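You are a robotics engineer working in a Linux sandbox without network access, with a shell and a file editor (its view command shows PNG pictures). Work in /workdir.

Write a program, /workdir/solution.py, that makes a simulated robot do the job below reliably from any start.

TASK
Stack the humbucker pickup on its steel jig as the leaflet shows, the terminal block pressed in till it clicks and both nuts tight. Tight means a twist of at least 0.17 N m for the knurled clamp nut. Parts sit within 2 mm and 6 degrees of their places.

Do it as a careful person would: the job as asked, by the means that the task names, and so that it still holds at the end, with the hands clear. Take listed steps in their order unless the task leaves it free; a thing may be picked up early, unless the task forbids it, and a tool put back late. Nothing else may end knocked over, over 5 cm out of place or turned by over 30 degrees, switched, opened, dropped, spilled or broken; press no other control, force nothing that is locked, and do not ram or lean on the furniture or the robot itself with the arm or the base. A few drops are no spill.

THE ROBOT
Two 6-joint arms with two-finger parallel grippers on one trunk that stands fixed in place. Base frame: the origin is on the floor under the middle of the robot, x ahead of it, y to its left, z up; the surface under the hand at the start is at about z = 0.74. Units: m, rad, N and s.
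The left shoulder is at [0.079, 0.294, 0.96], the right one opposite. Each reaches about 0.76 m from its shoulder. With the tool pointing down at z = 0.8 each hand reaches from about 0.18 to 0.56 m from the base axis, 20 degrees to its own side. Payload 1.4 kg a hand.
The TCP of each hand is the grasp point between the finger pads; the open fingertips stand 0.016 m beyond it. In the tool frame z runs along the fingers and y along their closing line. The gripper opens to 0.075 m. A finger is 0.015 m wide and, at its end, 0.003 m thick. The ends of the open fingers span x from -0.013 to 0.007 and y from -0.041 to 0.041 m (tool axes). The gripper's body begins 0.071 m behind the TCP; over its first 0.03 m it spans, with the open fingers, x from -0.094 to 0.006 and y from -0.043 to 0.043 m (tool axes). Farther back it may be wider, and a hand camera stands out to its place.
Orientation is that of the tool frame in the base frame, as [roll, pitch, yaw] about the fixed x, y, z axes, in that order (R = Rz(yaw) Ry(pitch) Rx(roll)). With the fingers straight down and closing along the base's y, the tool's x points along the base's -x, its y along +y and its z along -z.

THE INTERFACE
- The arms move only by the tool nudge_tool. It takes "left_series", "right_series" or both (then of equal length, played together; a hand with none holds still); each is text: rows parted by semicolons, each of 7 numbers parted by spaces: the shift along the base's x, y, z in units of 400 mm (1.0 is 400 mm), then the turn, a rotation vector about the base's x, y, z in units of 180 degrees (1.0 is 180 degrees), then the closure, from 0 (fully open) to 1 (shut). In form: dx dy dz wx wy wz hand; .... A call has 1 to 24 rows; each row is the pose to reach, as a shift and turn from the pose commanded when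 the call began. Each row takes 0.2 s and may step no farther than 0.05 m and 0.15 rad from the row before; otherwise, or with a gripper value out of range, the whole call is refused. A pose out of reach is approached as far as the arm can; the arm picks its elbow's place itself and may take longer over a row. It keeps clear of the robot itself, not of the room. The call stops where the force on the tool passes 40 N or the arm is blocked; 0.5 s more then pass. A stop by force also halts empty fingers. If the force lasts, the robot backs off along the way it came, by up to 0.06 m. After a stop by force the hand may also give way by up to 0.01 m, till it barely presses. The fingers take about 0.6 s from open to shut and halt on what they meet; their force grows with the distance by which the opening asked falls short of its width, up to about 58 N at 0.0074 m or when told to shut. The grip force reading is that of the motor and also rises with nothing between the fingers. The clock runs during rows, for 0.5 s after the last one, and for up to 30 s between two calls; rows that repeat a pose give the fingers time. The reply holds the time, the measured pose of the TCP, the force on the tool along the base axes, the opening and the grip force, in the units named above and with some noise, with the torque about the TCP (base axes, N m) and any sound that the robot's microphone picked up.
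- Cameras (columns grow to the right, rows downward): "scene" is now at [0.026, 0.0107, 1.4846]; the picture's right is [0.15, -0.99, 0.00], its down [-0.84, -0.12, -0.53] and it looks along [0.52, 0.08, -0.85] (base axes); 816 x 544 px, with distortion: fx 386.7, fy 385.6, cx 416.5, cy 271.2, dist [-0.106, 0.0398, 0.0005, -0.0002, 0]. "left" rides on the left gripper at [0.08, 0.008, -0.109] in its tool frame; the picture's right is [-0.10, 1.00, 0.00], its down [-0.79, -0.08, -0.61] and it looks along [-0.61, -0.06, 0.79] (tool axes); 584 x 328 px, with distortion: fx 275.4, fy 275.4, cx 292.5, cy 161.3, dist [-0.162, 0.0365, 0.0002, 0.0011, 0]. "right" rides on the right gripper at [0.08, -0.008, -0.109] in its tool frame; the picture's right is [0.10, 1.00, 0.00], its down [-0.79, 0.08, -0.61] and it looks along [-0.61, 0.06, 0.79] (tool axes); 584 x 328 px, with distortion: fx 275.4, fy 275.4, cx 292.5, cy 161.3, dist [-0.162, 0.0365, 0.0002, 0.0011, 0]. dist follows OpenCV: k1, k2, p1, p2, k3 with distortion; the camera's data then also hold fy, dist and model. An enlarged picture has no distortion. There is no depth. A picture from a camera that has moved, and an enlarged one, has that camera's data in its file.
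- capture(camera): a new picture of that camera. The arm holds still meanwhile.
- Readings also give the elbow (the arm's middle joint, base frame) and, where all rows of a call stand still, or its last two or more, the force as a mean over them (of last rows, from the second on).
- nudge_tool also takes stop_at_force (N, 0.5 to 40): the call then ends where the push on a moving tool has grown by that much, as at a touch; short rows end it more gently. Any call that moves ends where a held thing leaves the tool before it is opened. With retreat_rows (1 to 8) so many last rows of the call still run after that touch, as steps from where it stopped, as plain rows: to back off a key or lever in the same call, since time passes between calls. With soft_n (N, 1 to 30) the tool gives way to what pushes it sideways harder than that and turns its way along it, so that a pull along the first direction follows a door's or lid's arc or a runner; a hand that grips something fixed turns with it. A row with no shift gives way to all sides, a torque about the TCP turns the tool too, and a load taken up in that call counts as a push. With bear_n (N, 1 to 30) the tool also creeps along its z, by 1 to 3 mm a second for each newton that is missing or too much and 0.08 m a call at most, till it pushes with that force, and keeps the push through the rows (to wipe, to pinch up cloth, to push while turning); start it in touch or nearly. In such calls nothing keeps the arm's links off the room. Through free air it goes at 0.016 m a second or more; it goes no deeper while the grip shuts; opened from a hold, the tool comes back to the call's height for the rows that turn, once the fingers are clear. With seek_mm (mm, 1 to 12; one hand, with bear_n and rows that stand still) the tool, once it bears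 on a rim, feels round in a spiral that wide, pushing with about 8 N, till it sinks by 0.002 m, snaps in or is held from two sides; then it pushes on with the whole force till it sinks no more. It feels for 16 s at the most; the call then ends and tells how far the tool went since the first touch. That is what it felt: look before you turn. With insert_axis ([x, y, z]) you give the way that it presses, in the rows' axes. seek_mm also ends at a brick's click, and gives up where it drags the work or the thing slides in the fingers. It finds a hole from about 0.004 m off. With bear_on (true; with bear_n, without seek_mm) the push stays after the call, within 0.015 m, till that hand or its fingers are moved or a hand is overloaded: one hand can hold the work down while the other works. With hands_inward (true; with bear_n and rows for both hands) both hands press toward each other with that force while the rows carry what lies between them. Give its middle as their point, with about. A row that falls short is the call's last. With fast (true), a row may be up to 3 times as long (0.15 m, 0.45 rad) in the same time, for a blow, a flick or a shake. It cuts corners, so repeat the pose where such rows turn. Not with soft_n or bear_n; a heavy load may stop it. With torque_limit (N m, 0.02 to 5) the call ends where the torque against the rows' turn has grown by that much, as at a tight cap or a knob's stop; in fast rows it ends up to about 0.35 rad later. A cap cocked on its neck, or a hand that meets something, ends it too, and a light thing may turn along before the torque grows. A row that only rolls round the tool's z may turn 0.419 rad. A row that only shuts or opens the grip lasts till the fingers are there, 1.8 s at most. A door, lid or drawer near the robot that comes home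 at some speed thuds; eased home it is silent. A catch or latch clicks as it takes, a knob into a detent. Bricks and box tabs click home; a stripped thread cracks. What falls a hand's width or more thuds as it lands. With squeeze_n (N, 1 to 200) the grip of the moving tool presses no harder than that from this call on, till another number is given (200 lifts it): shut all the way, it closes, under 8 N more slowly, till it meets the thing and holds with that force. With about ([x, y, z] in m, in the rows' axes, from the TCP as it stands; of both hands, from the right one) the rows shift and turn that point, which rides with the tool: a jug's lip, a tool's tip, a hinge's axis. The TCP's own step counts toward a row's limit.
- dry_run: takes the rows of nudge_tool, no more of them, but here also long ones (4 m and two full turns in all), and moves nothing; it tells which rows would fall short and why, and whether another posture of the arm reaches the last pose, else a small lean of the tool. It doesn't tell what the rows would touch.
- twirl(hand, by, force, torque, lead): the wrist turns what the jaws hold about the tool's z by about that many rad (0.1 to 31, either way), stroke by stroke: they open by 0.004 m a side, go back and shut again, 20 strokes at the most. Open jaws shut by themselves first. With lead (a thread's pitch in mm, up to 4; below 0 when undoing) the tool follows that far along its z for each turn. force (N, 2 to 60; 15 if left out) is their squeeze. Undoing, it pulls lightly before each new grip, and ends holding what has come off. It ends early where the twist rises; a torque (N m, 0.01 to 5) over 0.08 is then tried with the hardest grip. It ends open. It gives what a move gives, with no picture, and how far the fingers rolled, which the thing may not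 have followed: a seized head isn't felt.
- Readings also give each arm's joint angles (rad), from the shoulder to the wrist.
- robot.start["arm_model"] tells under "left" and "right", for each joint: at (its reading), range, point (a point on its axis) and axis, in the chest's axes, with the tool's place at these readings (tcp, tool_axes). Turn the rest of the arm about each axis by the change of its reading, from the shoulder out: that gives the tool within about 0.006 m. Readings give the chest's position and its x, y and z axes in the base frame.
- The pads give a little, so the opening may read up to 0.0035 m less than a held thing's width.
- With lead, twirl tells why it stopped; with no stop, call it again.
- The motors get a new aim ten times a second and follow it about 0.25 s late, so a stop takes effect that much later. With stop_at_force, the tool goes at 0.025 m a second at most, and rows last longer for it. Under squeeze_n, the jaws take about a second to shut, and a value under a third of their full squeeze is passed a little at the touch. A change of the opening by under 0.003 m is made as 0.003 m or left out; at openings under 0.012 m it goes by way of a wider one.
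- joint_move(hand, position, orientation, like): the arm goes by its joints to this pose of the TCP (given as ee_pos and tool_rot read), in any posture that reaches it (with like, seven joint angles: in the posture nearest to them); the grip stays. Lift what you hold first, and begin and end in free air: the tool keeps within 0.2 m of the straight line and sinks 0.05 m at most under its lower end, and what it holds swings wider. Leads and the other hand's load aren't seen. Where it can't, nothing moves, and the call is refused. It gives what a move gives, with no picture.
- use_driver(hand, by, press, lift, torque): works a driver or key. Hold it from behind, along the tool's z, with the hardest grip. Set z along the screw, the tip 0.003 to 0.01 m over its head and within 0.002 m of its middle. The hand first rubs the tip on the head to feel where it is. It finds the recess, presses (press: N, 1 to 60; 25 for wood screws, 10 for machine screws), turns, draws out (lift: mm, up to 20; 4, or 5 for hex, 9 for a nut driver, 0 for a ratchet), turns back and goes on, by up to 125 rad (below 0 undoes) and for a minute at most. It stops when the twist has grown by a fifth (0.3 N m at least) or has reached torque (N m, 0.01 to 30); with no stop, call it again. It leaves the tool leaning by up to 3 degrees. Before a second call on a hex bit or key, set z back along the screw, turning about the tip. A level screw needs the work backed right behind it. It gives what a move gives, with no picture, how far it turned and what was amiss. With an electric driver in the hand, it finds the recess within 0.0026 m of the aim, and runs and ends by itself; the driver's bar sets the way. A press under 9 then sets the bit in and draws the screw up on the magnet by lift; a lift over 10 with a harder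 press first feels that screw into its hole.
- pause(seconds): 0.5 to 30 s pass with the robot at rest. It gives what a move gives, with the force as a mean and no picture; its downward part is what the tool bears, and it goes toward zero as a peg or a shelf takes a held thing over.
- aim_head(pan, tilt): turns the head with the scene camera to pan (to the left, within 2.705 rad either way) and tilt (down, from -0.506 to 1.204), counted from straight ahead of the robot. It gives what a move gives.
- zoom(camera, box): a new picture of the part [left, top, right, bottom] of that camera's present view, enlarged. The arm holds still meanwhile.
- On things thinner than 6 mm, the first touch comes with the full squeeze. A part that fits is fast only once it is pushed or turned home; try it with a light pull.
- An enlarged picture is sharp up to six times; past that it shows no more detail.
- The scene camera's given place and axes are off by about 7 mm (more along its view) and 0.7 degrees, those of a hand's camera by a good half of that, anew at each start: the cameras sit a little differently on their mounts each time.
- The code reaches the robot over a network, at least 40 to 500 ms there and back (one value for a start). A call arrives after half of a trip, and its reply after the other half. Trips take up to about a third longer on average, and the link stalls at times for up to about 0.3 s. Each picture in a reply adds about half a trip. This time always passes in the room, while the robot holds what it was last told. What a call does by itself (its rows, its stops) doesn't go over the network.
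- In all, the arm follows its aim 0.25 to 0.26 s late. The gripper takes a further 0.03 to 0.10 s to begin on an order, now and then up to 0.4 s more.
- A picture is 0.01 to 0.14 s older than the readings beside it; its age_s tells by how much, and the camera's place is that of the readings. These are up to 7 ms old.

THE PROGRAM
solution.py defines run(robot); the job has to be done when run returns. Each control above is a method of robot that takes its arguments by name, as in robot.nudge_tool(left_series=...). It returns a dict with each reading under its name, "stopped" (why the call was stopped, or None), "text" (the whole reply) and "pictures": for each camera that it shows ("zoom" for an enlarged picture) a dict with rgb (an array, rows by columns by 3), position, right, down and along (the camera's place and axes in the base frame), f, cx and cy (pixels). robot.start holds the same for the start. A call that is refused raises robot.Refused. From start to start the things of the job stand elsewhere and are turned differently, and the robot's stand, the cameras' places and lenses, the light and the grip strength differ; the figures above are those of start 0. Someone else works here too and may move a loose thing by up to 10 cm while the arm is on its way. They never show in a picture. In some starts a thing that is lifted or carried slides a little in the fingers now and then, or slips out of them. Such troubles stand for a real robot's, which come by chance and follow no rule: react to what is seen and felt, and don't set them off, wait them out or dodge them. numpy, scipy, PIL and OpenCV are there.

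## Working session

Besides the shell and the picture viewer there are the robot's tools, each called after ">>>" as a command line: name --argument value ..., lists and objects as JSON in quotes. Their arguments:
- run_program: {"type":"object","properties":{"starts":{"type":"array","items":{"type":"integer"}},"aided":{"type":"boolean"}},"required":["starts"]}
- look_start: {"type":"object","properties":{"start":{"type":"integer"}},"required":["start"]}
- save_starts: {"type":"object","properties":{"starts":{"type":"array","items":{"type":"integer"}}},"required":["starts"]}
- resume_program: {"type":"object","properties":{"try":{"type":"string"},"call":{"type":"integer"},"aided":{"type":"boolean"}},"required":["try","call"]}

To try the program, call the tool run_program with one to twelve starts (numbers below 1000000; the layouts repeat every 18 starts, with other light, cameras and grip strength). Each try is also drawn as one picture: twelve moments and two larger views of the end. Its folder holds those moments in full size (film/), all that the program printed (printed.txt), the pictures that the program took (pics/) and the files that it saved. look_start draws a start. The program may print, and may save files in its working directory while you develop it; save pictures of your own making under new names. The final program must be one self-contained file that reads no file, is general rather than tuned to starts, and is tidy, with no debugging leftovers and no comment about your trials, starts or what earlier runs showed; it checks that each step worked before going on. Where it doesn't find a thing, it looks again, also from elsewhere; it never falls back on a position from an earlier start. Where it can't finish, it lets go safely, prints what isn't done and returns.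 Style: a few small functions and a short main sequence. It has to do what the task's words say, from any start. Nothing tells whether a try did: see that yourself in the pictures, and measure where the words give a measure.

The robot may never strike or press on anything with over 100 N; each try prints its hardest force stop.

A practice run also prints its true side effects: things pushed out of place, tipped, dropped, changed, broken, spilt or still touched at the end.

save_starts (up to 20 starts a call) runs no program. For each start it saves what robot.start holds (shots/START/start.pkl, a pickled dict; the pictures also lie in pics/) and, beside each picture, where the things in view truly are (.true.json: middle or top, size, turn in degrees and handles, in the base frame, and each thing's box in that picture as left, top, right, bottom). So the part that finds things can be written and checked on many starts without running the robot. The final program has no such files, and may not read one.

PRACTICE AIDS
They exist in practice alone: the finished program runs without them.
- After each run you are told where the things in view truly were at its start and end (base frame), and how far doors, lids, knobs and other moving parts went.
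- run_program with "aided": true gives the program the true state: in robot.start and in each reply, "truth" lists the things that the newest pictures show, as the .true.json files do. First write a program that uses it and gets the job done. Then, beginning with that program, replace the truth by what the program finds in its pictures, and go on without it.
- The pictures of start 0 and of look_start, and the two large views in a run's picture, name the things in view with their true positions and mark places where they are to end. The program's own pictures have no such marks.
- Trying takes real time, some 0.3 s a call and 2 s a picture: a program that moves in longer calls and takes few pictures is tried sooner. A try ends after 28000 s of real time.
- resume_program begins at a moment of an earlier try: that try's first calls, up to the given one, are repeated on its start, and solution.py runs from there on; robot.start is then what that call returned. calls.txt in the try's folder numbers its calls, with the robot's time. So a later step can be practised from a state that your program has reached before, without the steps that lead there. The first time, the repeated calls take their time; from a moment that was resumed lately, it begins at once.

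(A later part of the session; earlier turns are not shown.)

```bash
cd /workdir/dev; cat p8_nut.py p9_job.py
```

```text
# ---------------------------------------------------------------- screwing the nuts on

THREAD = 5                          # how far a nut has to be screwed down from where it drops to on its post
TIGHT = 0.4                         # the twist to be read, in N m: the 0.17 that are asked for, with room for the joints' friction


def sweep(arm, ground, T, nut):
    """The tool poses that the arm can turn through from pose T round the axis of a nut's pose: backward, and forward."""
    ways = [np.array([about(nut[:3, 3], sense * a * nut[:3, 2]) @ T for a in np.arange(0, 5.5, 0.125)]) for sense in (1, -1)]
    return [list(way[:np.argmin((arm.margin(way) > 0.06) & (ground.rise(way, 25, 7) < 3))]) for way in ways]


def stroke(arm, ground, nut):
    """The tool poses of a long forward stroke on a nut, with the wrist as nearly over it as may be."""
    yaw, strokes = np.arctan2(*(nut[:3, 3] - arm.base)[1::-1]), []
    for tilt in range(15, 51, 5):
        T = pose(apply(nut, 10 * Z), np.cross(Z, nut[:3, 2])) @ pose(turn=yaw * Z) @ pose(turn=(180 - tilt) * DEG * Y) @ pose(-PAD)
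        back, forth = sweep(arm, ground, T, nut)
        strokes.append((min(len(back), 13) + min(len(forth), 13) - tilt / 5, back[12:0:-1] + forth[:13]))
    return max(strokes, key=lambda found: found[0])[1]


def get_round(arm, nut, goal, others, T):
    """Brings the open fingers round a nut, to pose T; tells how high the nut still stands over its goal."""
    for _ in range(3):
        arm.go(T, mm=8)
        view = arm.view(around(nut.middle, 40))
        align(arm, view, others + [nut], arm.own(), nut.middle)
        motion, share = fit([view], [nut], others + arm.own(), nut.T, [0.15, 0.15, 1, 0.005, 0.005, 0.005], 1)
        shot(view, others + [nut] + arm.own(), "nut"); say(f"  nut {share:.2f} tint {tint(view, nut, others + arm.own()):.2f} {f6(offset(goal, motion @ nut.T))} err {f6(arm.error)} miss {f6(offset(T, arm.tool))}")   #D
        if share < 0.3:
            raise Trouble("the nut is not to be seen between the fingers")
        height = (motion @ nut.T - goal)[2, 3]
        nut.T = goal @ pose(height * Z)
        if norm(offset(T, arm.tool)[:3]) < 3:
            break
    return height


def wrench(arm, way):
    """Twists the held nut on in small steps; tells whether it got tight, which it also is if hard-gripping fingers ride over its corners."""
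    twists, openings = [], []
    for T in way:
        went = arm.play([arm.pressing(T, 2)] * 4, torque_limit=1)
        twists.append(arm.reply[arm.side + "_moment"][2])
        openings.append(arm.opening)
        twist = max(np.convolve(twists, [0.5, 0.5]))
        if (tight := twist > TIGHT or twist > 0.8 * TIGHT and arm.opening > min(openings) + 0.8) or not went:
            break
    say(" twist " + " ".join(f"{100 * m:.0f}/{w:.1f}" for m, w in zip(twists, openings)), 1)   #D
    arm.play([arm.aim_for(arm.tool)] * 3, torque_limit=1)
    return tight


def tighten(arm, nut, goal, others):
    """Screws a nut down stroke by stroke, with a light grip till it is nearly seated, and twists it tight."""
    def reached():
        return int(np.argmin([norm(offset(T, arm.tool)[3:]) for T in way]))

    ground, stopped, arm.asked = Ground(others), False, 39
    arm.travel(pose(25 * Z) @ stroke(arm, ground, nut.T)[0])
    wide_look(arm, nut.middle, others, 100)
    for count in range(28):
        way = stroke(arm, ground, nut.T)
        height = get_round(arm, nut, goal, others, way[0])
        hard = height < 1.3 or height < SEATED and (stopped or count > 14)
        arm.grip(0, squeeze_n=48 if hard else 12)
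        w = arm.opening   #D
        stopped = not arm.play([arm.pressing(T, 1.5) for T in way[1:]], torque_limit=0.15)
        say(f" stroke {count} of {len(way)} h {height:.2f} {hard} w {w:.1f} {arm.opening:.1f} at {reached()} pad {f1(apply(arm.tool, PAD) - nut.T[:3, 3])} M {arm.reply[arm.side + '_moment']} F {arm.reply[arm.side + '_contact_force']}", stopped)   #D
        tight = hard and stopped and arm.opening > 18 and wrench(arm, way[reached():])
        arm.grip(39)
        if tight:
            return arm.play(glide(arm.aim, arm.aim_for(pose(28 * Z) @ arm.tool), 8))
        arm.play([arm.aim_for(T) for T in way[reached()::-1]])
    raise Trouble("the nut doesn't get tight")


# ---------------------------------------------------------------- the job

class Bench:
    """The robot and what it knows of the table: what is fixed, the jig with its stack, and the loose parts."""

    def __init__(self, robot):
        self.robot, self.camera = robot, Camera(robot, "scene")
        self.arms = [Arm(robot, side) for side in ("left", "right")]
        self.fixed, self.stack, self.loose = [], [], []
        self.view, self.empty = None, []    # the last overview, and the spots at which it only seems to show a part
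        self.taken, self.released, self.slack, self.troubles = None, None, False, 0
        robot.aim_head(pan=0.1, tilt=0.98)
        self.eye = camera_pose(robot.capture(camera="scene")["pictures"]["scene"])

    @property
    def world(self):
        return self.fixed + self.stack + self.loose

    def goal(self, step):
        _, _, guide, at = STEPS[step]
        return self.stack[guide].T @ pose(at)

    def survey(self):
        """Finds everything anew, as the head sees it with the arms out of the way."""
        for arm in self.arms:
            arm.park()
        whole = self.camera.zoom(self.eye, [[x, y, MAT] for x in (300, 750) for y in (-450, 700)])
        if not len(patch := largest(green(whole.rgb), 3)):
            raise Trouble("the board is not to be seen")
        corners = whole.on_level(patch, MAT)
        view = Overview(self.camera, self.eye, (corners.min(0) + corners.max(0)) / 2 - 15 * X)
        if not (board := find_board(view)):
            raise Trouble("the board is not to be seen")
        self.fixed, self.loose = board + find_leaflet(view, board[0]), []
        for body in self.fixed:
            view.explain(body, [])
        self.find_stack(view)
        self.find_loose(view)

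    def find_stack(self, view):
        """Finds the jig with what is stacked on it; a bare jig is taken so that the plate's tab comes to the front."""
        if self.stack[1:]:
            share = seek(view, self.stack, self.fixed, 25)
            say(f"stack {share:.2f}", 1)   #D
            for body in self.stack:
                view.explain(body, near(self.world, body))
        elif found := find(view, self.fixed, "jig", 1):
            self.stack = [max((found[0].at(found[0].T @ turn) for turn in HALF_TURN), key=lambda jig: jig.T[0, 1])]
        else:
            raise Trouble("the jig is not to be seen")

    def find_loose(self, view):
        """Finds the parts that are still to be stacked and aren't known; where the hand has missed one, there is none."""
        lacking = Counter(step[:2] for step in STEPS[len(self.stack):]) - Counter((part.kind, part.colour) for part in self.loose)
        for kind in LOOKS:
            if count := sum(n for (of, _), n in lacking.items() if of == kind):
                self.loose += find(view, self.world, kind, count, [spot for of, spot in self.empty if of == kind])
        self.view = view
        say("survey " + " ".join(f"{b.kind[:2]}{b.colour[:1]}{getattr(b, 'score', 0):.2f}" for b in self.loose), 1); keep(view, self.world)   #D

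    def look_round(self, arm):
        """Looks with a hand's camera for the parts that the head doesn't see, also on the stack."""
        middle = self.stack[0].middle + np.sign(arm.base[1]) * 100 * Y
        self.turn_to(arm)
        arm.asked = OPEN
        arm.travel(outlook(arm, middle, 220))
        wide_look(arm, middle, self.world, 300)
        view = Overview(arm.camera, arm.tool @ arm.mount, middle)
        for body in self.world + arm.own():
            view.explain(body, near(self.world, body), ("plate", "coil", "cover") if body in self.stack else ())
        self.find_loose(view)

    def get_bearings(self, arm):
        """Lets an arm find out where its camera and its hand truly are."""
        way = unit((self.fixed[0].middle - arm.base) * [1, 1, 0])
        spot = (arm.base + 360 * way) * [1, 1, 0] + 880 * Z
        self.turn_to(arm)
        arm.travel(pose(spot, np.arctan2(way[1], way[0]) * Z) @ pose(turn=175 * DEG * Y))
        arm.calibrate()
        view = wide_look(arm, spot + 110 * way - 130 * Z, self.world, 300)
        arm.camera.white = white_of(view.rgb)
        for body in self.fixed[1:4] + self.stack + self.loose:
            if view.shows(view.project(body.corners)).all() or hinge(body, self.fixed) is not None:
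                refit(view, [body], near(self.world, body) + arm.own(), 1, 0)
        shot(view, self.world + arm.own(), "bearings"); say(f"bearings {arm.side} {view.share:.2f} {f6(arm.error)} jig up {f1(self.stack[0].T[:3, 2] / DEG)}")   #D

    def turn_to(self, arm):
        for other in without(self.arms, arm):
            other.park()

    def verify(self, part):
        """Has a close look at a doubtful part; if it isn't there, the next best in the last overview takes its turn."""
        arm = min(self.arms, key=lambda arm: norm(arm.base - part.middle))
        self.turn_to(arm)
        if not examine(arm, part, without(self.world, part)):
            self.empty.append((part.kind, part.middle))
            self.loose.remove(part)
            self.find_loose(self.view)

    def wanted(self):
        """The loose parts that would do for the next step; one that is stuck over its place goes first."""
        step, lookers = len(self.stack), list(self.arms)
        for _ in range(8):
            parts = [part for part in self.loose if (part.kind, part.colour) == STEPS[step][:2]]
            if sure := [part for part in parts if part.score > (0.99 if self.troubles > 1 else 0.3 if is_long(part) else 0.48)]:
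                return [part for part in sure if norm((part.T - self.goal(step))[:2, 3]) < 3] or sure
            if parts:
                self.verify(parts[0])
            elif lookers:
                self.look_round(lookers.pop())
        self.empty = []
        raise Trouble("it is not to be seen")

    def place(self):
        """Brings a part for the next step to its place, by way of the table where the first grip can't take it there."""
        step = len(self.stack)
        for _ in range(6):
            if self.released and self.seated(*self.released):
                return
            plans = [plan(self.arms, self.world, part, self.goal(step)) for part in self.wanted()]
            cost, self.taken, arm, T, grip, skew, rest = min(plans, key=lambda move: move[0])
            say(f"{step} {self.taken.kind} {self.taken.colour} at {f1(self.taken.middle)} {arm.side} cost {cost:.0f} tilt {np.arctan2(-T[2, 0], -T[2, 2]) / DEG:.0f} skew {skew / DEG:.0f} rest {rest is not None and f1(rest[:3, 3])}", step in (3, 13))   #D
            if np.isinf(cost):
                raise Trouble("there is no way to take it to its place")
            self.turn_to(arm)
            pick(arm, self.world, self.taken, T, grip, skew)
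            if rest is None:
                self.fit_in(arm, self.taken, step)
            else:
                self.taken.T = put_by(arm, without(self.world, self.taken), rest)
                if leans(self.taken):
                    self.survey()
        raise Trouble("it doesn't get to its place")

    def fit_in(self, arm, part, step):
        """Puts the held part in its place."""
        others, arm.heard = without(self.world, part), ""
        approach(arm, others, self.stack, self.stack[STEPS[step][2]], STEPS[step][3])
        try:
            engage(arm, others, self.goal(step), press_home if part.kind == "block" else lower)
        except Trouble:
            if arm.opening > 2 and not (part.kind == "block" and clicked(arm)):     # else it may have slipped into its place
                raise
        self.released = arm, part
        let_go(arm, Ground(others))

    def seated(self, arm, part):
        """Looks whether the part that an arm has let go sits in its place; if so, it now belongs to the stack."""
        part.T, part.score = self.goal(len(self.stack)), 1
        self.loose = [other for other in self.loose if other.kind != part.kind or norm(other.middle - part.middle) > 12]
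        self.turn_to(arm)
        height = height_of(arm, part, self.world, self.stack)
        self.released = None
        if clicked(arm) if part.kind == "block" else height is not None and height < SEATED:
            self.stack.append(part)
            return True
        if height is None:
            raise Trouble("it is not to be seen in its place")
        part.T = part.T @ pose(height * Z)
        self.loose.append(part)
        return False

    def screw_down(self):
        """Tightens the nut that has just been put on, with the arm that turns it best."""
        nut, goal = self.stack[-1], self.goal(len(self.stack) - 1) @ pose(-THREAD * Z)
        others = without(self.world, nut)
        ground = Ground(others)
        arm = max(self.arms, key=lambda arm: len(stroke(arm, ground, goal)) - arm.parked)
        self.turn_to(arm)
        if self.troubles:
            nut.T = goal
            if (height := height_of(arm, nut, others, self.stack[:-1])) is None:
                self.stack, self.slack = self.stack[:-1], False
                raise Trouble("the nut has come off")
            nut.T = goal @ pose(height * Z)
        tighten(arm, nut, goal, others)

    def advance(self):
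        """Does the next step of the leaflet, at first and after any trouble with a new look at everything."""
        if self.troubles or not self.stack:
            self.free_hands()
            self.survey()
        for arm in self.arms:
            if not arm.errors:
                self.get_bearings(arm)
        if not self.slack:
            self.place()
            self.slack = self.stack[-1].kind == "nut"
        if self.slack:
            self.screw_down()
            self.slack = False

    def put_aside(self, arm, ground):
        """Puts down what an arm holds: at a proper rest, else where it came from, else in whatever way it is held."""
        handling, kind = HANDLING[arm.held.kind], arm.held.kind
        as_held = [pose(turn=yaw * Z) @ pose(turn=170 * DEG * Y) @ pose(turn=turn_of(arm.held.T)) for yaw in (-0.6, 0, 0.6)]
        for poses in (rests(self.fixed[0], ground, kind, handling.rests), [self.taken.T], rests(self.fixed[0], ground, kind, as_held)):
            costs = [tool_costs(arm, ground, T @ handling.equal @ inv(arm.held.T), arm.width, handling.drop + 6).min() for T in poses]
            if min(costs, default=np.inf) < np.inf:
                return put_by(arm, without(self.world, self.taken), poses[np.argmin(costs)], False)
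        raise Trouble("there is no room to put it down")

    def free_hands(self):
        """Puts down whatever is still held, and draws the hands off."""
        ground = Ground(without(self.world, self.taken))
        for arm in sorted(self.arms, key=lambda arm: arm.parked):
            if arm.held and arm.opening > 2 and not self.released:
                self.put_aside(arm, ground)
            elif arm.asked < OPEN and not arm.parked:
                let_go(arm, ground)
            arm.park()

    def insist(self, work, tries):
        """Does a piece of work, trying again after any trouble; returns the last trouble if it never got done."""
        for self.troubles in range(tries):
            try:
                checkpoint(self)   #D
                work()
            except (Trouble, self.robot.Refused, ValueError, IndexError, cv2.error) as trouble:
                say(f"TROUBLE {len(self.stack)}: {trouble}", 1); note_trouble(trouble)   #D
                last = trouble
                for arm in self.arms:
                    arm.failures += [arm.tool] * (not arm.parked)
                if COUNT[0] > 13: break   #D
            else:
                for arm in self.arms:
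                    arm.failures = []
                return None
        return last


def run(robot):
    robot = Tap(robot)   #D
    bench = Bench(robot)
    for step in range(1, len(STEPS)):
        if trouble := bench.insist(bench.advance, 9):
            left = ", ".join(f"{colour} {kind}".strip() for kind, colour, *_ in STEPS[step:])
            print(f"Not done, as {trouble}: {left}.")
            break
    else:
        print("Done: the pickup is stacked, the terminal block has clicked and both nuts are tight.")
    if trouble := bench.insist(bench.free_hands, 3):
        print(f"The hands are not clear, as {trouble}.")
    save()   #D
```

```bash
cd /workdir/dev; cat p2_parts.py p3_vision.py; cat dbg.py
```

```text
# ---------------------------------------------------------------- the things of the job

TWO, FOUR = (-1, 1), (-1.5, -0.5, 0.5, 1.5)
FLAT, TIPPED, SIDE, END = (0, 0, 0), (42, 0, 0), (90, 0, 0), (0, 90, 0)     # how a thing may lie, as turns in degrees
TABLE, MAT = 740.0, 751.0
POST, PIN, ROW, PITCH, SOCKET = 66, 42, 13, 19, -40.4    # where the posts, pins, coils, poles and the socket are


def chamfered(r, z0, z1, x=0, y=0, edge=1.0, n=32):
    return np.vstack([ring(r - edge, z0, x, y, n), rod(r, z0 + edge, z1 - edge, x, y, n), ring(r - edge, z1, x, y, n)])


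def through(r, z0, z1, x=0, y=0):
    return [hole(r, z1, x, y), hole(r, z0, x, y, -1)]


def finger(side):
    levels = [[(x, side * y, z) for x in (far, near) for y in (0, thick)]
              for z, far, near, thick in ((16, -5, 5.5, 2.2), (15, -5.5, 6, 2.9), (-10, -28, 6, 7.15), (-66, -78, 6, 28))]
    return Shape([np.vstack(levels[:3]), np.vstack(levels[2:])], step=1)


SHAPES = {
    "board": Shape([slab(637.4, 248.8, -11, -1), slab(631.4, 242.8, -1, 0)], step=3),
    "mat": Shape([slab(631.4, 242.8, -0.1, 0)], step=3),
    "tray": Shape([slab(162, 81, 0, 6)], [hole(5.5, 6, i * 42, j * 22.5) for i in FOUR for j in TWO]),
    "holder": Shape([slab(30, 30, 0, 8)], [hole(7, 8)]),
    "riser": Shape([slab(8, 50, 0, 9, i * 35) for i in TWO]),
    "jig": Shape([slab(179.2, 99.6, 0, 13.6)] + [np.vstack([rod(2.5, 13, 48, i * POST, n=16), ring(1.4, 50, i * POST, n=16)]) for i in TWO]),
    "plate": Shape([slab(154, 58, 0, 2.8), slab(28, 19, 0, 2.8, 0, -38.5), slab(18, 10, 2.8, 9.2, 0, SOCKET)]
                   + [np.vstack([rod(1.75, 2, 14.4, i * PIN, j * ROW, 16), ring(0.8, 16, i * PIN, j * ROW, 16)]) for i in TWO for j in TWO],
                   [hole(3.25, 2.8, i * POST) for i in TWO] + [(slab(12.4, 3.8, 9.2, 9.2, 0, SOCKET)[[0, 2, 6, 4]], Z)]),
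    "block": Shape([slab(17.7, 9.9, 0, 13.8)] + [slab(1.1, 2.3, -4.8, 0, i * 5) for i in (-1, 0, 1)],
                   [hole(1.8, 13.8, i * 5) for i in (-1, 0, 1)], step=1),
    "coil": Shape([slab(96, 24, z, z + 1.5, corner=5.5) for z in (0, 14.5)] + [slab(93, 21, 1.5, 14.5, corner=4.5)],
                  sum([through(5.1, 0, 16, i * PITCH) for i in FOUR] + [through(2.35, 0, 16, i * PIN) for i in TWO], [])),
    "pole": Shape([chamfered(4.7, 0, 23, edge=1.2)], step=1),
    "cover": Shape([slab(104, 58, 0, 19.6), slab(152, 20, 0, 2.8)],
                   [hole(5.8, 19.6, i * PITCH, j * ROW) for i in FOUR for j in TWO] + [hole(3.35, 2.8, i * POST) for i in TWO]),
    "sleeve": Shape([rod(7, 0, 20)], through(2.9, 0, 20), step=1),
    "nut": Shape([rod(12.4, 2.3, 11.7), rod(5, 0, 2.3)], through(2.75, 0, 11.7)),
}
FINGERS = {side: finger(side) for side in TWO}


def fingers(T, opening):
    return [Body("finger", T @ pose([0, side * opening / 2, 0]), FINGERS[side]) for side in TWO]


# The leaflet's steps: kind, colour, the step whose part guides this one (0: the jig), and the place in that part's axes.
STEPS = [("jig", "", 0, (0, 0, 0)), ("plate", "", 0, (0, 0, 14)), ("block", "", 1, (0, SOCKET, 9.2)),
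         ("coil", "cream", 1, (0, -ROW, 3)), ("coil", "black", 1, (0, ROW, 3)),
         *[("pole", metal, coil, (i * PITCH, 0, 0)) for metal, coil in (("brass", 3), ("steel", 4)) for i in FOUR],
         ("cover", "", 0, (0, 0, 17)),
         *[(kind, "", 0, (i * POST, 0, z)) for kind, z in (("sleeve", 20), ("nut", 45)) for i in TWO]]

# ---------------------------------------------------------------- fitting shapes to pictures

class View:
    """An enlarged picture, its camera's pose and its colour gradients."""

    def __init__(self, picture, T, white=215):
        self.T, self.rgb, self.f, self.white = T, picture["rgb"], picture["f"], white
        self.centre = np.array([picture["cx"], picture["cy"]])
        self.size = np.array(self.rgb.shape[1::-1])
        self.tone = cv2.GaussianBlur(np.log(self.rgb.astype(np.float32) + 25), (0, 0), 1.0)
        self.gx = cv2.Sobel(self.tone, -1, 1, 0, scale=1 / 8)
        self.gy = cv2.Sobel(self.tone, -1, 0, 1, scale=1 / 8)
        self.grain = max(0.002, float(np.percentile(norm(self.gx[::4, ::4]), 35)))

    @property
    def eye(self):
        return self.T[:3, 3]

    @property
    def projection(self):
        return np.array([[self.f, 0, self.centre[0]], [0, self.f, self.centre[1]], [0, 0, 1]]) @ self.T[:3, :3].T

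    def project(self, points):
        c = (points - self.eye) @ self.T[:3, :3]
        return c[..., :2] / np.maximum(c[..., 2:], 1) * self.f + self.centre

    def ray(self, pixels):
        flat = (np.asarray(pixels) - self.centre) / self.f
        return np.concatenate([flat, np.ones_like(flat[..., :1])], -1) @ self.T[:3, :3].T

    def on_level(self, pixels, z):
        ray = self.ray(pixels)
        return self.eye + ray * ((z - self.eye[2]) / ray[..., 2:])

    def shows(self, pixels, border=3):
        return ((pixels > border) & (pixels < self.size - 1 - border)).all(-1)

    def sample(self, image, pixels):
        flat = pixels.astype(np.float32).reshape(len(pixels), -1, 2)
        return cv2.remap(image, flat, None, cv2.INTER_LINEAR).reshape(*pixels.shape[:-1], -1)

    def contrast(self, pixels, normals):
        """How strongly an edge with these normals shows at these pixels."""
        gx, gy = self.sample(self.gx, pixels), self.sample(self.gy, pixels)
        nx, ny = normals[..., :1], normals[..., 1:]
        return (norm(gx * nx + gy * ny) - 0.8 * norm(gx * ny - gy * nx)).clip(0)

    def belief(self, contrast, faint=0.008):
        return contrast ** 2 / (contrast ** 2 + (3 * self.grain) ** 2 + faint ** 2)


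def camera_pose(picture):
    T = frame(1000 * np.array(picture["position"]), picture["right"], picture["down"], picture["along"])
    return pose(T[:3, 3], turn_of(T))


def outline(view, bodies, others=(), most=700):
    """The bodies' edge points that the view should show, with their pixels and normals in the picture."""
    points, tangents, lengths = [], [], []
    for body in bodies:
        seen = body.shape.facing(apply(inv(body.T), view.eye))
        points.append(apply(body.T, body.shape.points[seen]))
        tangents.append(body.shape.tangents[seen] @ body.T[:3, :3].T)
        lengths.append(body.shape.lengths[seen])
    points, tangents, lengths = np.vstack(points), np.vstack(tangents), np.concatenate(lengths)
    pixels = view.project(points)
    along = view.project(points + tangents) - pixels
    spans = np.cumsum(norm(along) * lengths * view.shows(pixels))
    keep = np.flatnonzero(np.diff(spans // max(2.5, spans[-1] / most), prepend=0))
    keep = keep[in_sight(view, points[keep], [*bodies, *others], bodies)]
    return points[keep], pixels[keep], unit(along[keep])[:, ::-1] * [1, -1]


def in_sight(view, points, bodies, exact=()):
    """The indices of the points that none of the bodies hides."""
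    keep = np.arange(len(points))
    for body in bodies:
        to_body = inv(body.T)
        margin = 0.4 if body.kind == "finger" and body not in exact else -0.2
        keep = keep[~body.shape.hides(apply(to_body, points[keep]), apply(to_body, view.eye), margin)]
    return keep


def support(view, pixels, normals, faint=0.008):
    """For each edge point, how well the picture bears it out, from 0 to 1."""
    if not len(pixels):
        return np.zeros(0)
    line = pixels[:, None] + np.arange(-3, 4)[:, None] * normals[:, None]
    contrast = view.contrast(line, normals[:, None])
    top = contrast[:, 2:5].max(1)
    return view.belief(top, faint) * (top >= 0.9 * contrast.max(1))


def best_shift(view, pixels, normals, reach):
    """The shift in the picture, within the reach, that lays the edge points best on edges."""
    few = slice(None, None, max(1, len(pixels) // 160))
    shift = np.zeros(2)
    for span, step in ((reach, max(2, reach / 14)), (max(2, reach / 14), max(1, reach / 42))):
        side = np.arange(-span, span + 0.01, step)
        shifts = shift + np.stack(np.meshgrid(side, side), -1).reshape(-1, 2)
        score = view.belief(view.contrast(pixels[few, None] + shifts, normals[few, None])).mean(0)
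        shift = shifts[np.argmax(score * (1 - 0.12 * (norm(shifts) / reach) ** 2))]
    return shift


def edge_offsets(view, pixels, normals, reach):
    """Along each normal, the edges that the picture has: their offsets and how much each is to be believed."""
    steps = np.arange(-reach - 1, reach + 2.0)
    c = view.contrast(pixels[:, None] + steps[:, None] * normals[:, None], normals[:, None])
    a, b, c = c[:, :-2], c[:, 1:-1], c[:, 2:]
    offsets = steps[1:-1] + np.clip(0.5 * (a - c) / (a - 2 * b + c - 1e-9), -0.5, 0.5)
    return offsets, ((b > a) & (b >= c)) * view.belief(b) * (b / (b.max(1, keepdims=True) + 1e-9)) ** 0.5


def fit(views, bodies, others, pivot, spread, search=0, reaches=(9, 5, 3)):
    """Moves the bodies as one till their edges meet those in the views.

    The spread tells how far they may be off along and about the pivot's axes, the search how many mm sideways
    they are first looked for. Returns the motion and the share of the edges that were found."""
    spin = np.r_[0, 0, 0, bodies[0].T[:3, 2] @ pivot[:3, :3]] * (len(bodies) == 1 and bodies[0].kind in ("pole", "sleeve", "nut"))
    prior, change, share = np.diag(np.array(spread, float) ** -2) + 1e6 * np.outer(spin, spin), np.zeros(6), 0.0
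    for turn, reach in enumerate(reaches):
        moved = pivot @ pose(change[:3], change[3:])
        now = [b.at(moved @ inv(pivot) @ b.T) for b in bodies]
        rows = []
        for view in views:
            points, pixels, normals = outline(view, now, others)
            if len(points) < 8:
                continue
            nudges = [moved @ pose(d[:3], d[3:]) @ inv(moved) for d in np.eye(6) * 1e-3]
            slopes = np.stack([((view.project(apply(n, points)) - pixels) * normals).sum(1) for n in nudges], 1) * 1e3
            shift = np.zeros(2)
            if search and turn == 0:
                shift = best_shift(view, pixels, normals, search * view.f / np.median(norm(points - view.eye)))
            offsets, beliefs = edge_offsets(view, pixels + shift, normals, reach)
            rows.append((slopes, offsets + (normals @ shift)[:, None], beliefs, normals @ shift))
        if not rows:
            return np.eye(4), 0.0
        slopes, offsets, beliefs, guess = (np.concatenate(part) for part in zip(*rows))
        index = np.arange(len(slopes))
        for width in np.geomspace(0.7 * reach, 0.3 * reach, 4):
            weights = beliefs * np.exp(-0.5 * ((offsets - guess[:, None]) / width) ** 2)
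            pick = weights.argmax(1)
            weighted = slopes.T * weights[index, pick] / (width ** 2 * max(1, len(slopes) / 150))
            step = np.linalg.solve(weighted @ slopes + prior, weighted @ offsets[index, pick] - prior @ change)
            guess = slopes @ step
        change += step
        share = float(((beliefs > 0.3) & (np.abs(offsets - guess[:, None]) < 1.5)).any(1).mean())
    return pivot @ pose(change[:3], change[3:]) @ inv(pivot), share



# ---------------------------------------------------------------- development only
import pickle, os, base64, zlib, time
np.set_printoptions(suppress=True, precision=1, linewidth=220)
LOG, CALLS, SAID, STATES, KEPT, NOW = [], [0], [], {}, [], [0]
STOP, RESUME = %STOP%, %RESUME%
def f1(v): return "[" + " ".join(f"{x:.1f}" for x in v) + "]"
def f6(v): return f1(v[:3]) + f1(np.asarray(v[3:]) / DEG)
def say(text, loud=0):
    SAID.append(f"{CALLS[0]} {text}")
    if loud: print(SAID[-1] + (f" t{NOW[0]:.0f}" if text[0] != " " else ""))
class Tap:
    def __init__(self, robot): self.robot, self.start, self.Refused = robot, robot.start, robot.Refused
    def __getattr__(self, name):
        def call(**k):
            r = getattr(self.robot, name)(**k); CALLS[0] += 1; NOW[0] = r.get("t", NOW[0])
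            LOG.append((name, k, {**r, "pictures": {c: {a: b for a, b in p.items() if a != "rgb"} for c, p in r.get("pictures", {}).items()}}))
            extra = [l for l in r["text"].split("\n") if l and not l.startswith(("left_", "right_", "chest", "head", "t:")) and "joints allow" not in l]
            if r.get("stopped") or r.get("heard") or "out of reach" in r["text"]:
                say(f"  ! {r.get('stopped') or extra} {r.get('heard', '')}"[:170], 1)
            return r
        return call
SEEN = []
def rows_of(bodies): return [(b.kind, b.T.copy(), b.shape.solids if b.kind == "leaflet" else [k for k, v in FINGERS.items() if v is b.shape], b.colour) for b in bodies]
def bodies_of(rows): return [Body(k, T, Shape(s, step=20) if k == "leaflet" else FINGERS[s[0]] if s else None, c) for k, T, s, c in rows]
def shot(view, bodies, label=""): SEEN.append((CALLS[0], label, view.T.copy(), rows_of(bodies)))
def keep(view, bodies): KEPT.append((CALLS[0], cv2.imencode(".jpg", view.rgb)[1], view.f, view.centre, view.T, rows_of(bodies)))
COUNT = [0]
def note_trouble(trouble):
    import traceback
    COUNT[0] += 1; save()
    if not isinstance(trouble, Trouble): say(traceback.format_exc()[-700:], 1)
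def checkpoint(bench): say(f"checkpoint {len(bench.stack)}")
def save():
    pickle.dump((LOG, SEEN, STATES, KEPT), open("log.pkl", "wb")); open("said.txt", "w").write("\n".join(SAID) + "\n")
```

```bash
cd /workdir/dev; cat p6_find.py
```

```text
# ---------------------------------------------------------------- finding the things

FIXED = {"tray": (212.8, -76.9, 0), "holder": (-120.1, 75.6, 0), "riser": (-220, -84, 0)}     # on the board, in its axes
MAT_COLOUR = np.array([0.415, 0.61, 0.535])
GRAIN, WAYS = 0.45, 8                # mm a pixel of the view from above, and how many directions of edges are told apart

# For each kind: its colours, and how it may lie, each way with the range of turns that look different.
LOOKS = {
    "jig": (["grey", "glare"], [(FLAT, 180)]),
    "plate": (["red"], [(FLAT, 360)]),
    "cover": (["teal"], [(FLAT, 180)]),
    "coil": (["grey", "copper", "glare"], [(FLAT, 180), (SIDE, 180), ((20, 0, 0), 360), ((42, 0, 0), 360), ((0, 10, 0), 360)]),
    "block": (["yellow"], [(SIDE, 360), (END, 360), (FLAT, 180), ((180, 0, 0), 180)]),
    "nut": (["dark"], [(FLAT, 1)]),
    "sleeve": (["grey"], [(FLAT, 1), (SIDE, 180)]),
    "pole": (["grey", "brass", "glare"], [(FLAT, 1), (SIDE, 180)]),
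}


def colours_of(view):
    r, g, b = np.moveaxis(cv2.blur(view.rgb, (3, 3)) / np.float32(view.white), -1, 0) + 0.03
    grey = (r > 0.8 * g) & (r < 1.17 * g) & (b > 0.78 * g) & (b < 1.35 * g)
    return {"grey": grey, "dark": grey & (g < 0.55), "glare": (r > 1.05) & (g > 0.9), "red": (r > 1.55 * g) & (b > 0.7 * g),
            "teal": (g > 1.9 * r) & (b > 0.95 * g), "yellow": (b < 0.55 * g) & (r < 1.35 * g) & (r > 0.95 * g),
            "copper": (r > 1.3 * g) & (b < 0.7 * g), "brass": (b < 0.55 * g) & (r > 0.8 * g)}


def green(rgb):
    r, g, b = np.moveaxis(cv2.GaussianBlur(rgb, (0, 0), 1.5).astype(np.float32), -1, 0)
    return (g > 1.2 * r) & (g < 1.9 * r) & (g > 1.07 * b) & (g < 1.7 * b) & (g > 30)


def white_of(rgb):
    """How white would show, going by the mat."""
    return np.median(rgb[green(rgb)], axis=0) / MAT_COLOUR


def tint(view, body, others, colours=None):
    """The share of a body, as far as it is in sight, that shows in its colours."""
    points = body.shape.points[::2]
    points = apply(body.T, points + 2 * unit(body.shape.middle - points))
    pixels = view.project(points[in_sight(view, points, others)])
    columns, rows = pixels[view.shows(pixels)].astype(int).T
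    masks = colours_of(view)
    return np.any([masks[colour][rows, columns] for colour in colours or LOOKS[body.kind][0]], axis=0).sum() / max(len(rows), 1)


def square(width):
    return np.ones((width, width), np.uint8)


def largest(mask, opening):
    """The hull of the largest patch of a mask, without what is thinner than the opening."""
    solid = np.zeros(mask.shape, np.uint8)
    cv2.drawContours(solid, cv2.findContours(mask.astype(np.uint8), cv2.RETR_EXTERNAL, cv2.CHAIN_APPROX_SIMPLE)[0], -1, 1, -1)
    patches = cv2.findContours(cv2.morphologyEx(solid, cv2.MORPH_OPEN, square(opening)), cv2.RETR_EXTERNAL, cv2.CHAIN_APPROX_SIMPLE)[0]
    return cv2.convexHull(max(patches, key=cv2.contourArea))[:, 0] if patches else []


def way_of(normals):
    return (np.arctan2(normals[:, 1], normals[:, 0]) * WAYS / np.pi).round().astype(int) % WAYS


def leans(body):
    return abs(body.T[2, :3]).max() < np.cos(1.5 * DEG)


class Overview(View):
    """Pictures of a camera, joined into one that looks straight down, with the edges that nothing explains yet."""

    def __init__(self, camera, T, middle):
        eye, shape = T[:3, 3], (np.array([540, 900]) / GRAIN).astype(int)
        self.T, self.f = frame(eye, -Y, -X, -Z), (eye[2] - MAT) / GRAIN
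        self.centre = shape[::-1] / 2 + (middle - eye)[1::-1] / GRAIN
        total, weights = np.zeros((*shape, 3), np.float32), np.full((*shape, 1), 1e-6, np.float32)
        for view in [camera.zoom(T, around(middle + [x, y, 0], 165)) for x in (-130, 130) for y in (-295, 0, 295)]:
            warp = self.projection @ inv(view.projection)
            inside = np.minimum(*np.meshgrid(*(np.minimum(np.arange(n), np.arange(n)[::-1]) for n in view.size)))
            rgb, weight = (cv2.warpPerspective(image.astype(np.float32), warp, tuple(shape[::-1])) for image in (view.rgb, inside))
            both = (weight > 2) & (weights[..., 0] > 2)
            gain = np.median((total / weights)[both] / (rgb[both] + 1e-3), axis=0) if both.any() else 1
            total += gain * rgb * weight[..., None]
            weights += weight[..., None]
        rgb = np.where(weights > 0.5, total / weights, total.sum((0, 1)) / weights.sum())
        super().__init__({"rgb": (215 * rgb / white_of(rgb)).clip(0, 255).astype(np.uint8), "f": self.f,
                          "cx": self.centre[0], "cy": self.centre[1]}, self.T)
        gx, gy = self.gx[::2, ::2], self.gy[::2, ::2]
        across = [norm(gx * np.cos(a) + gy * np.sin(a)) for a in (np.arange(WAYS, dtype=np.float32) * np.pi / WAYS)]
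        self.edges = np.array([self.belief((across[i] - 0.8 * across[i - WAYS // 2]).clip(0)) for i in range(WAYS)])
        self.bare = cv2.erode((weights[..., 0] > 0.5).astype(np.uint8), square(9))
        self.free = np.repeat(self.bare[None, ::2, ::2], WAYS, 0)
        self.colours = colours_of(self)

    def cover(self, body, solids=slice(None), ring=False):
        """The pixels that some of a body's solids cover, or those in a ring round them, as an index."""
        pixels = (self.project(body.corners)[:, None] + [[-5], [5]]).reshape(-1, 2).clip(0, self.size - 1).astype(int)
        low, label = pixels.min(0), np.zeros(np.ptp(pixels, axis=0)[::-1] + 1, np.uint8)
        parts = [apply(body.T, corners) for corners in body.shape.solids]
        for i in np.argsort([-norm(part.mean(0) - self.eye) for part in parts]):
            hull = cv2.convexHull((self.project(parts[i]) - low).round().astype(np.int32))
            cv2.fillConvexPoly(label, hull, int(i in range(len(parts))[solids]))
        rows, columns = np.nonzero(cv2.dilate(label, square(7)) - label if ring else label)
        return rows + low[1], columns + low[0]

    def explain(self, body, others, bearing=()):
        """Takes a body's edges off the maps, and all of it but for the kinds that may be bearing something."""
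        _, pixels, normals = outline(self, [body], others, 5000)
        taken = np.zeros_like(self.bare)
        if body.kind not in ("board", "tray", "riser", *bearing):
            taken[self.cover(body, slice(body.kind == "jig", None))] = 1
        for corners, _ in body.shape.rims:
            cv2.fillConvexPoly(taken, self.project(apply(body.T, corners)).astype(np.int32), 1)
        self.bare &= 1 - cv2.dilate(taken, square(3))
        for way, free in enumerate(self.free):
            line = np.zeros_like(free)
            line[tuple((pixels[(way_of(normals) - way + 1) % WAYS < 3] / 2).round().astype(int).T[::-1])] = 1
            free &= (1 - cv2.dilate(line, square(3))) & self.bare[::2, ::2]

    def guesses(self, kind, most):
        """Rough poses at which the free edges and the colours look most like a thing of this kind."""
        shape, (colours, ways) = SHAPES[kind], LOOKS[kind]
        slack = int(np.clip(shape.radius / 18, 1, 4))
        edges = np.array([cv2.dilate(e, square(2 * slack + 1)) for e in self.edges * self.free])
        width = int(min(np.ptp(shape.corners, axis=0)[:2]) / GRAIN / 2)
        seeds = cv2.blur(np.float32(np.any([self.colours[c][::2, ::2] for c in colours], 0) * self.bare[::2, ::2]), (width, width)) > 0.45
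        seeds &= cv2.blur(edges.mean(0), (int(shape.radius / GRAIN),) * 2) > 0.05
        step = slack + (slack > 1)
        seeds = np.argwhere(seeds[::step, ::step]) * step
        tiles, found = (seeds // 80) @ [100, 1], []
        for here in (seeds[tiles == tile] for tile in np.unique(tiles)):
            origin = 2 * here.mean(0)[::-1]
            for lie, yaw in ((lie, yaw) for lie, span in ways for yaw in np.arange(0, span * DEG, min(0.27, 2 * slack / shape.radius))):
                turn = pose(turn=yaw * Z) @ pose(turn=np.array(lie) * DEG)
                _, pixels, normals = outline(self, [self.placed(kind, turn, origin)], most=60)
                at = (here[:, None] + ((pixels - origin)[:, ::-1] / 2).round().astype(int)).clip(0, np.array(edges.shape[1:]) - 1)
                score = edges[way_of(normals), at[..., 0], at[..., 1]].sum(1) / max(len(pixels), 20)
                while score.max() > 0.35:
                    found.append((score.max(), lie, turn, here[score.argmax()]))
                    score *= norm(here - found[-1][-1]) > 0.6 * shape.radius
        chosen = []
        for _, lie, turn, at in sorted(found, key=lambda guess: -guess[0]):
            same = [norm(at - there) < 0.6 * shape.radius for other, _, there in chosen if other == lie]
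            if len(same) < most and sum(same) < (1 if len(ways) < 4 else 2):
                chosen.append((lie, turn, at))
        return [self.placed(kind, turn, 2 * at[::-1]) for _, turn, at in chosen]

    def placed(self, kind, turn, pixel):
        """A body on the level of the mat, turned so, with the middle of its top at this pixel."""
        body = Body(kind, turn)
        return body.at(pose(self.on_level(pixel, MAT + np.ptp(body.corners[:, 2])) - body.top) @ turn)

    def score(self, body, others):
        """How well the picture bears a body out, from 0 to 1."""
        _, pixels, normals = outline(self, [body], others)
        shown = body
        if body.kind == "pole":     # its sides mirror what it stands on
            shown = Body("top", np.eye(4), Shape([body.corners[body.corners[:, 2] > body.top[2] - 4]], step=99))
        cover = self.cover(shown)
        if len(pixels) < 30 or not len(cover[0]):
            return 0
        columns, rows = (pixels / 2).round().astype(int).T
        edges = np.minimum(support(self, pixels, normals, 0.022), 0.7 + self.free[way_of(normals), rows, columns]).mean()
        inside, outside = (np.any([self.colours[colour][at] for colour in LOOKS[body.kind][0]], axis=0).mean()
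                           for at in (cover, self.cover(body, ring=True)))
        return edges * min(1, inside / 0.75) * max(0.6, 1 - outside) * min(1, 0.3 + self.bare[cover].mean()) - 0.06 * leans(body)

    def colour(self, body):
        if body.kind == "pole":
            return "brass" if self.colours["brass"][self.cover(body)].mean() > 0.2 else "steel"
        if body.kind == "coil":
            red, _, blue = np.median(self.rgb[self.cover(body, slice(2))], axis=0)
            body.val = (red - blue) / 100   #D
            return "cream" if red - blue > 12 and red > 70 or red > 170 else "black"
        return ""


def settle(body, eye, ground):
    """Slides a body along its line of sight till it rests on the ground."""
    ray = (eye - body.middle) / (eye - body.middle)[2]
    low = body.T[2, 3] if body.kind == "jig" else body.corners[:, 2].min()
    level = MAT if body.kind == "jig" or not leans(body) and ground.height(body.middle + (MAT - low) * ray) > MAT - 0.5 else TABLE
    lifts = level - low + np.arange(0, 0.1 if body.kind == "jig" else 40, 0.25)
    points = apply(body.T, body.shape.points[::3])
    tried = points + unit(body.middle - points) * [2.5, 2.5, 0] + lifts[:, None, None] * ray
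    sunk = (ground.height(tried) - tried[..., 2]).max(1)
    first = np.argmax(sunk < 0.7)
    return body.at(pose((lifts[first] + (first > 0) * sunk[first].clip(0)) * ray) @ body.T)


def hinge(body, others):
    """The frame about whose x a jig may rock where it reaches over the board's edge; else None."""
    for board in (other for other in others if (body.kind, other.kind) == ("jig", "board")):
        if board.shape.distance(apply(inv(board.T), body.corners) * [1, 1, 0]).max() > 15:
            return frame(body.T[:3, 3], *board.T[:3, :3].T)


def refit(view, bodies, others, shift=2.0, search=3):
    """Moves bodies as one over their support till they meet the picture; tells how well they do."""
    first = bodies[0]
    pivot, freedom = hinge(first, others), (0.4, 0.03, 2e-4)
    if pivot is None:
        pivot, freedom = pose(first.middle), (0.5, 0.02, 0.02) if abs(first.T[2, :3]).max() < 0.9999 else (0.05, 2e-4, 2e-4)
    motion, share = fit([view], bodies, others, pivot, [shift, shift, *freedom, shift / first.shape.radius], search)
    for body in bodies:
        body.T = motion @ body.T
    return share


def seek(view, bodies, others, reach):
    """Like refit, for bodies that may have been pushed as far as the reach; they stay as they are if they aren't found."""
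    best, edge = (0, bodies), hinge(bodies[0], others)
    starts = [(4, 0 * Z)] + [(4, way * 3 * DEG * edge[:3, 0]) for way in TWO if edge is not None]
    for search, turn in starts + [(reach, turn * reach / 2 / max(bodies[0].shape.radius, 25) * Z) for turn in (0, -1, 1, -2, 2)]:
        moved = [body.at(about(bodies[0].middle, turn) @ body.T) for body in bodies]
        if (share := refit(view, moved, others, 3, search)) > best[0] + 0.03:
            best = share, moved
        if best[0] > 0.75:
            break
    for body, there in zip(bodies, best[1]) if best[0] > 0.5 else ():
        body.T = there.T
    return best[0]


def refine(view, body, others, ground):
    """The body as it meets the view while resting on the ground: level and, where the ground is uneven, leaning."""
    body, fits = settle(body, view.eye, ground), []
    uneven = body.kind != "jig" and np.ptp(ground.height(np.vstack([body.corners, body.middle]), 1)) > 3
    for lean in [1e-3] * (not leans(body)) + [0.2] * int(uneven):
        for search in (0, body.shape.radius / 5, 0)[:2 + (lean > 0.1)]:
            motion, _ = fit([view], [body], others, pose(body.middle), [3, 3, 0.05, lean, lean, 0.15], search * (lean > 0.1), (7, 4, 3))
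            body = settle(body.at(motion @ body.T), view.eye, ground)
        fits.append(body)
    if hinge(body, others) is not None:
        fits.append(body.at(body.T))
        seek(view, fits[-1:], others, 8)
    return fits


def askew(kind, world):
    """Poles as they would lean in the holes of the tray."""
    holes = [apply(tray.T, corners.mean(0) - 2 * Z) for tray in world if (kind, tray.kind) == ("pole", "tray") for corners, _ in tray.shape.rims]
    return [Body(kind, pose(at) @ turn @ pose(-2.3 * Z)) for at in holes for turn in turned([((29, 0, 0), 360)], 20)]


def near(bodies, body, reach=40):
    return [other for other in without(bodies, body)
            if other.shape.distance(apply(inv(other.T), body.middle)) < body.shape.radius + reach]


def without(world, *bodies):
    return [body for body in world if body not in bodies]


def find_board(view):
    """The board with what is built on it; the view's pose is set right by it."""
    patch = largest(green(view.rgb), 5)
    if not len(patch):
        return []
    corners = view.on_level(cv2.boxPoints(cv2.minAreaRect(patch)), MAT)
    along = unit(max(corners[1] - corners[0], corners[2] - corners[1], key=norm))
    along *= -np.sign(along[1])
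    T = frame(corners.mean(0), along, np.cross(Z, along), Z)
    bodies = [Body("board", T)] + [Body(kind, T @ pose(at)) for kind, at in FIXED.items()]
    mat = cv2.fillConvexPoly(np.zeros_like(view.rgb), patch, (255, 255, 255))
    mask = View({"rgb": mat, "f": view.f, "cx": view.centre[0], "cy": view.centre[1]}, view.T)
    given, spread = view.T, [8, 8, 8, 0.015, 0.015, 0.015]
    view.T = inv(fit([mask], [Body("mat", T)], [], T, spread, 0, (20, 10, 5, 3))[0]) @ view.T
    motion, share = fit([view], bodies[:3], [], T, spread, 0, (4, 3, 3))
    found = inv(motion) @ view.T
    back = offset(found, given)
    back = pose(back[:3] * [1, 1, 0]) @ about(found[:3, 3], back[5] * Z)
    view.T = back @ found
    return [body.at(back @ body.T) for body in bodies if share > 0.3]


def find_leaflet(view, board):
    """A wall where the leaflet stands, behind the board."""
    mask = (view.colours["grey"] & ~view.colours["dark"]).astype(np.uint8)
    mask[view.cover(board)] = mask[int(view.project(board.middle)[1]):] = 0
    mask = cv2.morphologyEx(mask, cv2.MORPH_CLOSE, square(7))
    mask[:12] = cv2.morphologyEx(mask[:12].max(0, keepdims=True), cv2.MORPH_CLOSE, np.ones((1, 300), np.uint8))
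    patch = largest(mask, 95)
    if not len(patch):
        return []
    foot = view.on_level(patch, TABLE)
    return [Body("leaflet", np.eye(4), Shape([np.vstack([foot, foot + [25, 0, 120]])], step=20))]


def find(view, world, kind, count, empty=()):
    """The things of a kind that the view shows best, as many as are asked for at most, and none at the empty spots."""
    ground, found = Ground(world), []
    bodies = [body for guess in view.guesses(kind, 2 + 2 * count) for body in refine(view, guess, near(world, guess), ground)]
    bodies = [body for body in bodies + askew(kind, world) if all(norm(body.middle - spot) > 10 for spot in empty)]
    scores = [1.0] * len(bodies)
    while bodies and len(found) < count:
        scores = [view.score(body, near(world, body)) if not found or near([found[-1]], body, 5) or body is found[-1] else score
                  for body, score in zip(bodies, scores)]
        best = bodies[np.argmax(scores)]
        best.second = sorted([s for s, b in zip(scores, bodies) if norm(b.middle - best.middle) > 6] + [0])[-1]   #D
        if max(scores) < 0.22:
            break
        best.score, best.colour = max(scores), view.colour(best)
        view.explain(best, near(world, best))
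        world, found = world + [best], found + [best]
    return found
```

```bash
cd /workdir/dev; grep -h "out of reach" ../runs/02[1-7]*/said.txt | cut -c1-220 | head -5; sed -n 1,30p p1_geom.py; ls ../runs | tail -22; cat t_m.py; cat show.py | head -40
```

```text
108   ! None ["left hand out of reach, approached as far as the arm can: row 4 (row 4: the arm can't take that pose from this posture; short by 0.008 m and 0.0 rad)"]
130   ! None ["left hand out of reach, approached as far as the arm can: row 9 (row 9: the arm can't take that pose from this posture; short by 0.007 m and 0.017 rad)"]
131   ! None ["left hand out of reach, approached as far as the arm can: row 2 (row 2: the arm can't take that pose from this posture; short by 0.007 m and 0.017 rad)"]
132   ! None ["left hand out of reach, approached as far as the arm can: row 1 (row 1: the arm can't take that pose from this posture; short by 0.004 m and 0.0 rad)"]
135   ! None ["left hand out of reach, approached as far as the arm can: row 2 (row 2: the arm can't take that pose from this posture; short by 0.004 m and 0.017 rad)"]
"""Stacks the humbucker pickup on its jig. Lengths are in mm, angles in rad, poses are 4 x 4 matrices."""
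from collections import Counter

import cv2
import numpy as np
from scipy.spatial import ConvexHull
from scipy.spatial.transform import Rotation

DEG = np.pi / 180
X, Y, Z = np.eye(3)


class Trouble(Exception):
    """A step went wrong."""


# ---------------------------------------------------------------- geometry

def pose(at=(0, 0, 0), turn=(0, 0, 0)):
    """The pose at a point, turned by a rotation vector."""
    T = np.eye(4)
    T[:3, :3] = cv2.Rodrigues(np.array(turn, float))[0]
    T[:3, 3] = at
    return T


def frame(at, x, y, z):
    T = np.eye(4)
    T[:3] = np.column_stack([x, y, z, at])
    return T
022_start9
023_start0
023_start5
023_start7
023_start9
024_start20
024_start21
024_start22
024_start30
025_start26
025_start28
025_start31
025_start33
025_start34
025_start35
025_start39
025_start48
026_start8
027_start26
027_start28
027_start35
027_start39
from lib import *
def get(r,n):
    d=rundir(r); LOG,SEEN,S,K=pickle.load(open(d+'/log.pkl','rb')); _,l,T,rows=[s for s in SEEN if s[0]==n][-1]
    return View(picture(d,n,LOG),T),bodies_of(rows)
def crop(v,P,bodies,others,half=70,k=4):
    im=draw(v,bodies,others,k=k); u,w=(v.project(P)*k).astype(int); im=np.pad(im,((400,400),(400,400),(0,0)))
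    return np.ascontiguousarray(im[w+400-half*3:w+400+half*3,u+400-half*4:u+400+half*4][::-1,::-1])
if __name__=='__main__':
  SH=Shape([slab(18,10,0,14)]+[rod(.6,-5,0,i*5,n=12) for i in (-1,0,1)],[hole(1.8,14,i*5) for i in (-1,0,1)],step=1)
  ims=[]
  for r,n,sh in (('017_start2',86,[7,-11,0]),('017_start0',77,[0,0,0]),('017_start0',53,[0,0,0]),('017_start2',67,[0,0,0])):
    v,B=get(r,n); b=[b for b in B if b.kind=='block'][0]; b.shape=SH; F=[f for f in B if f.kind=='finger']; b.T=pose(sh)@b.T
    for s in (8,2,0):
        M,share=fit([v],[b],F,pose(b.middle),[3,3,3,.01,.01,.1],s); b.T=M@b.T
    print(n,share,f1(b.middle)); ims.append(crop(v,b.middle,[b],F))
  sheet(ims,2,'/tmp/a.png')
  v,B=get('017_start2',84); bd=B[0]
  for px in [(420,63),(487,60),(487,70),(419,75)]:
    print(f1(apply(inv(bd.T),v.on_level(v.size-1-np.array(px),760))))
# show.py [x1.4] [raw] RUN sel sel.. RUN sel.. : overlays of the recorded looks
from lib import *
import sys,os; os.system("rm -f /tmp/a.png")
args=sys.argv[1:]; raw='raw' in args; args=[a for a in args if a!='raw']; k=1; groups=[]; ims=[]
for a in args:
    if a[0]=='x': k=float(a[1:])
    elif '_start' in a: groups.append((a,[]))
    else: groups[-1][1].append(a)
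def want(n,label,args):
    for a in args:
        if '-' in a and a[0].isdigit():
            lo,hi=map(int,a.split('-'))
            if lo<=n<=hi: return True
        elif a==str(n) or (not a.isdigit() and a in label): return True
    return not args
for r,sel in groups:
    d=rundir(r); LOG,SEEN,STATES,KEPT=pickle.load(open(d+'/log.pkl','rb'))
    for n,label,T,rows in {n:(n,l,T,r) for n,l,T,r in SEEN}.values():
        if not want(n,label,sel): continue
        v=View(picture(d,n,LOG),T); im=draw(v,[] if raw else bodies_of(rows),k=k)
        if im.shape[1]<600*k: im=np.ascontiguousarray(im[::-1,::-1])
        else: im=cv2.resize(im,None,fx=.715,fy=.715,interpolation=cv2.INTER_AREA)
        cv2.putText(im,f'{r[9:]}: {n} {label}',(4,14),0,.5,(255,255,0),1,cv2.LINE_AA); ims.append(im)
print(len(ims)); sheet(ims[:12],min(len(ims),3 if k==1 else 2 if k<2 else 1),'/tmp/a.png')
```

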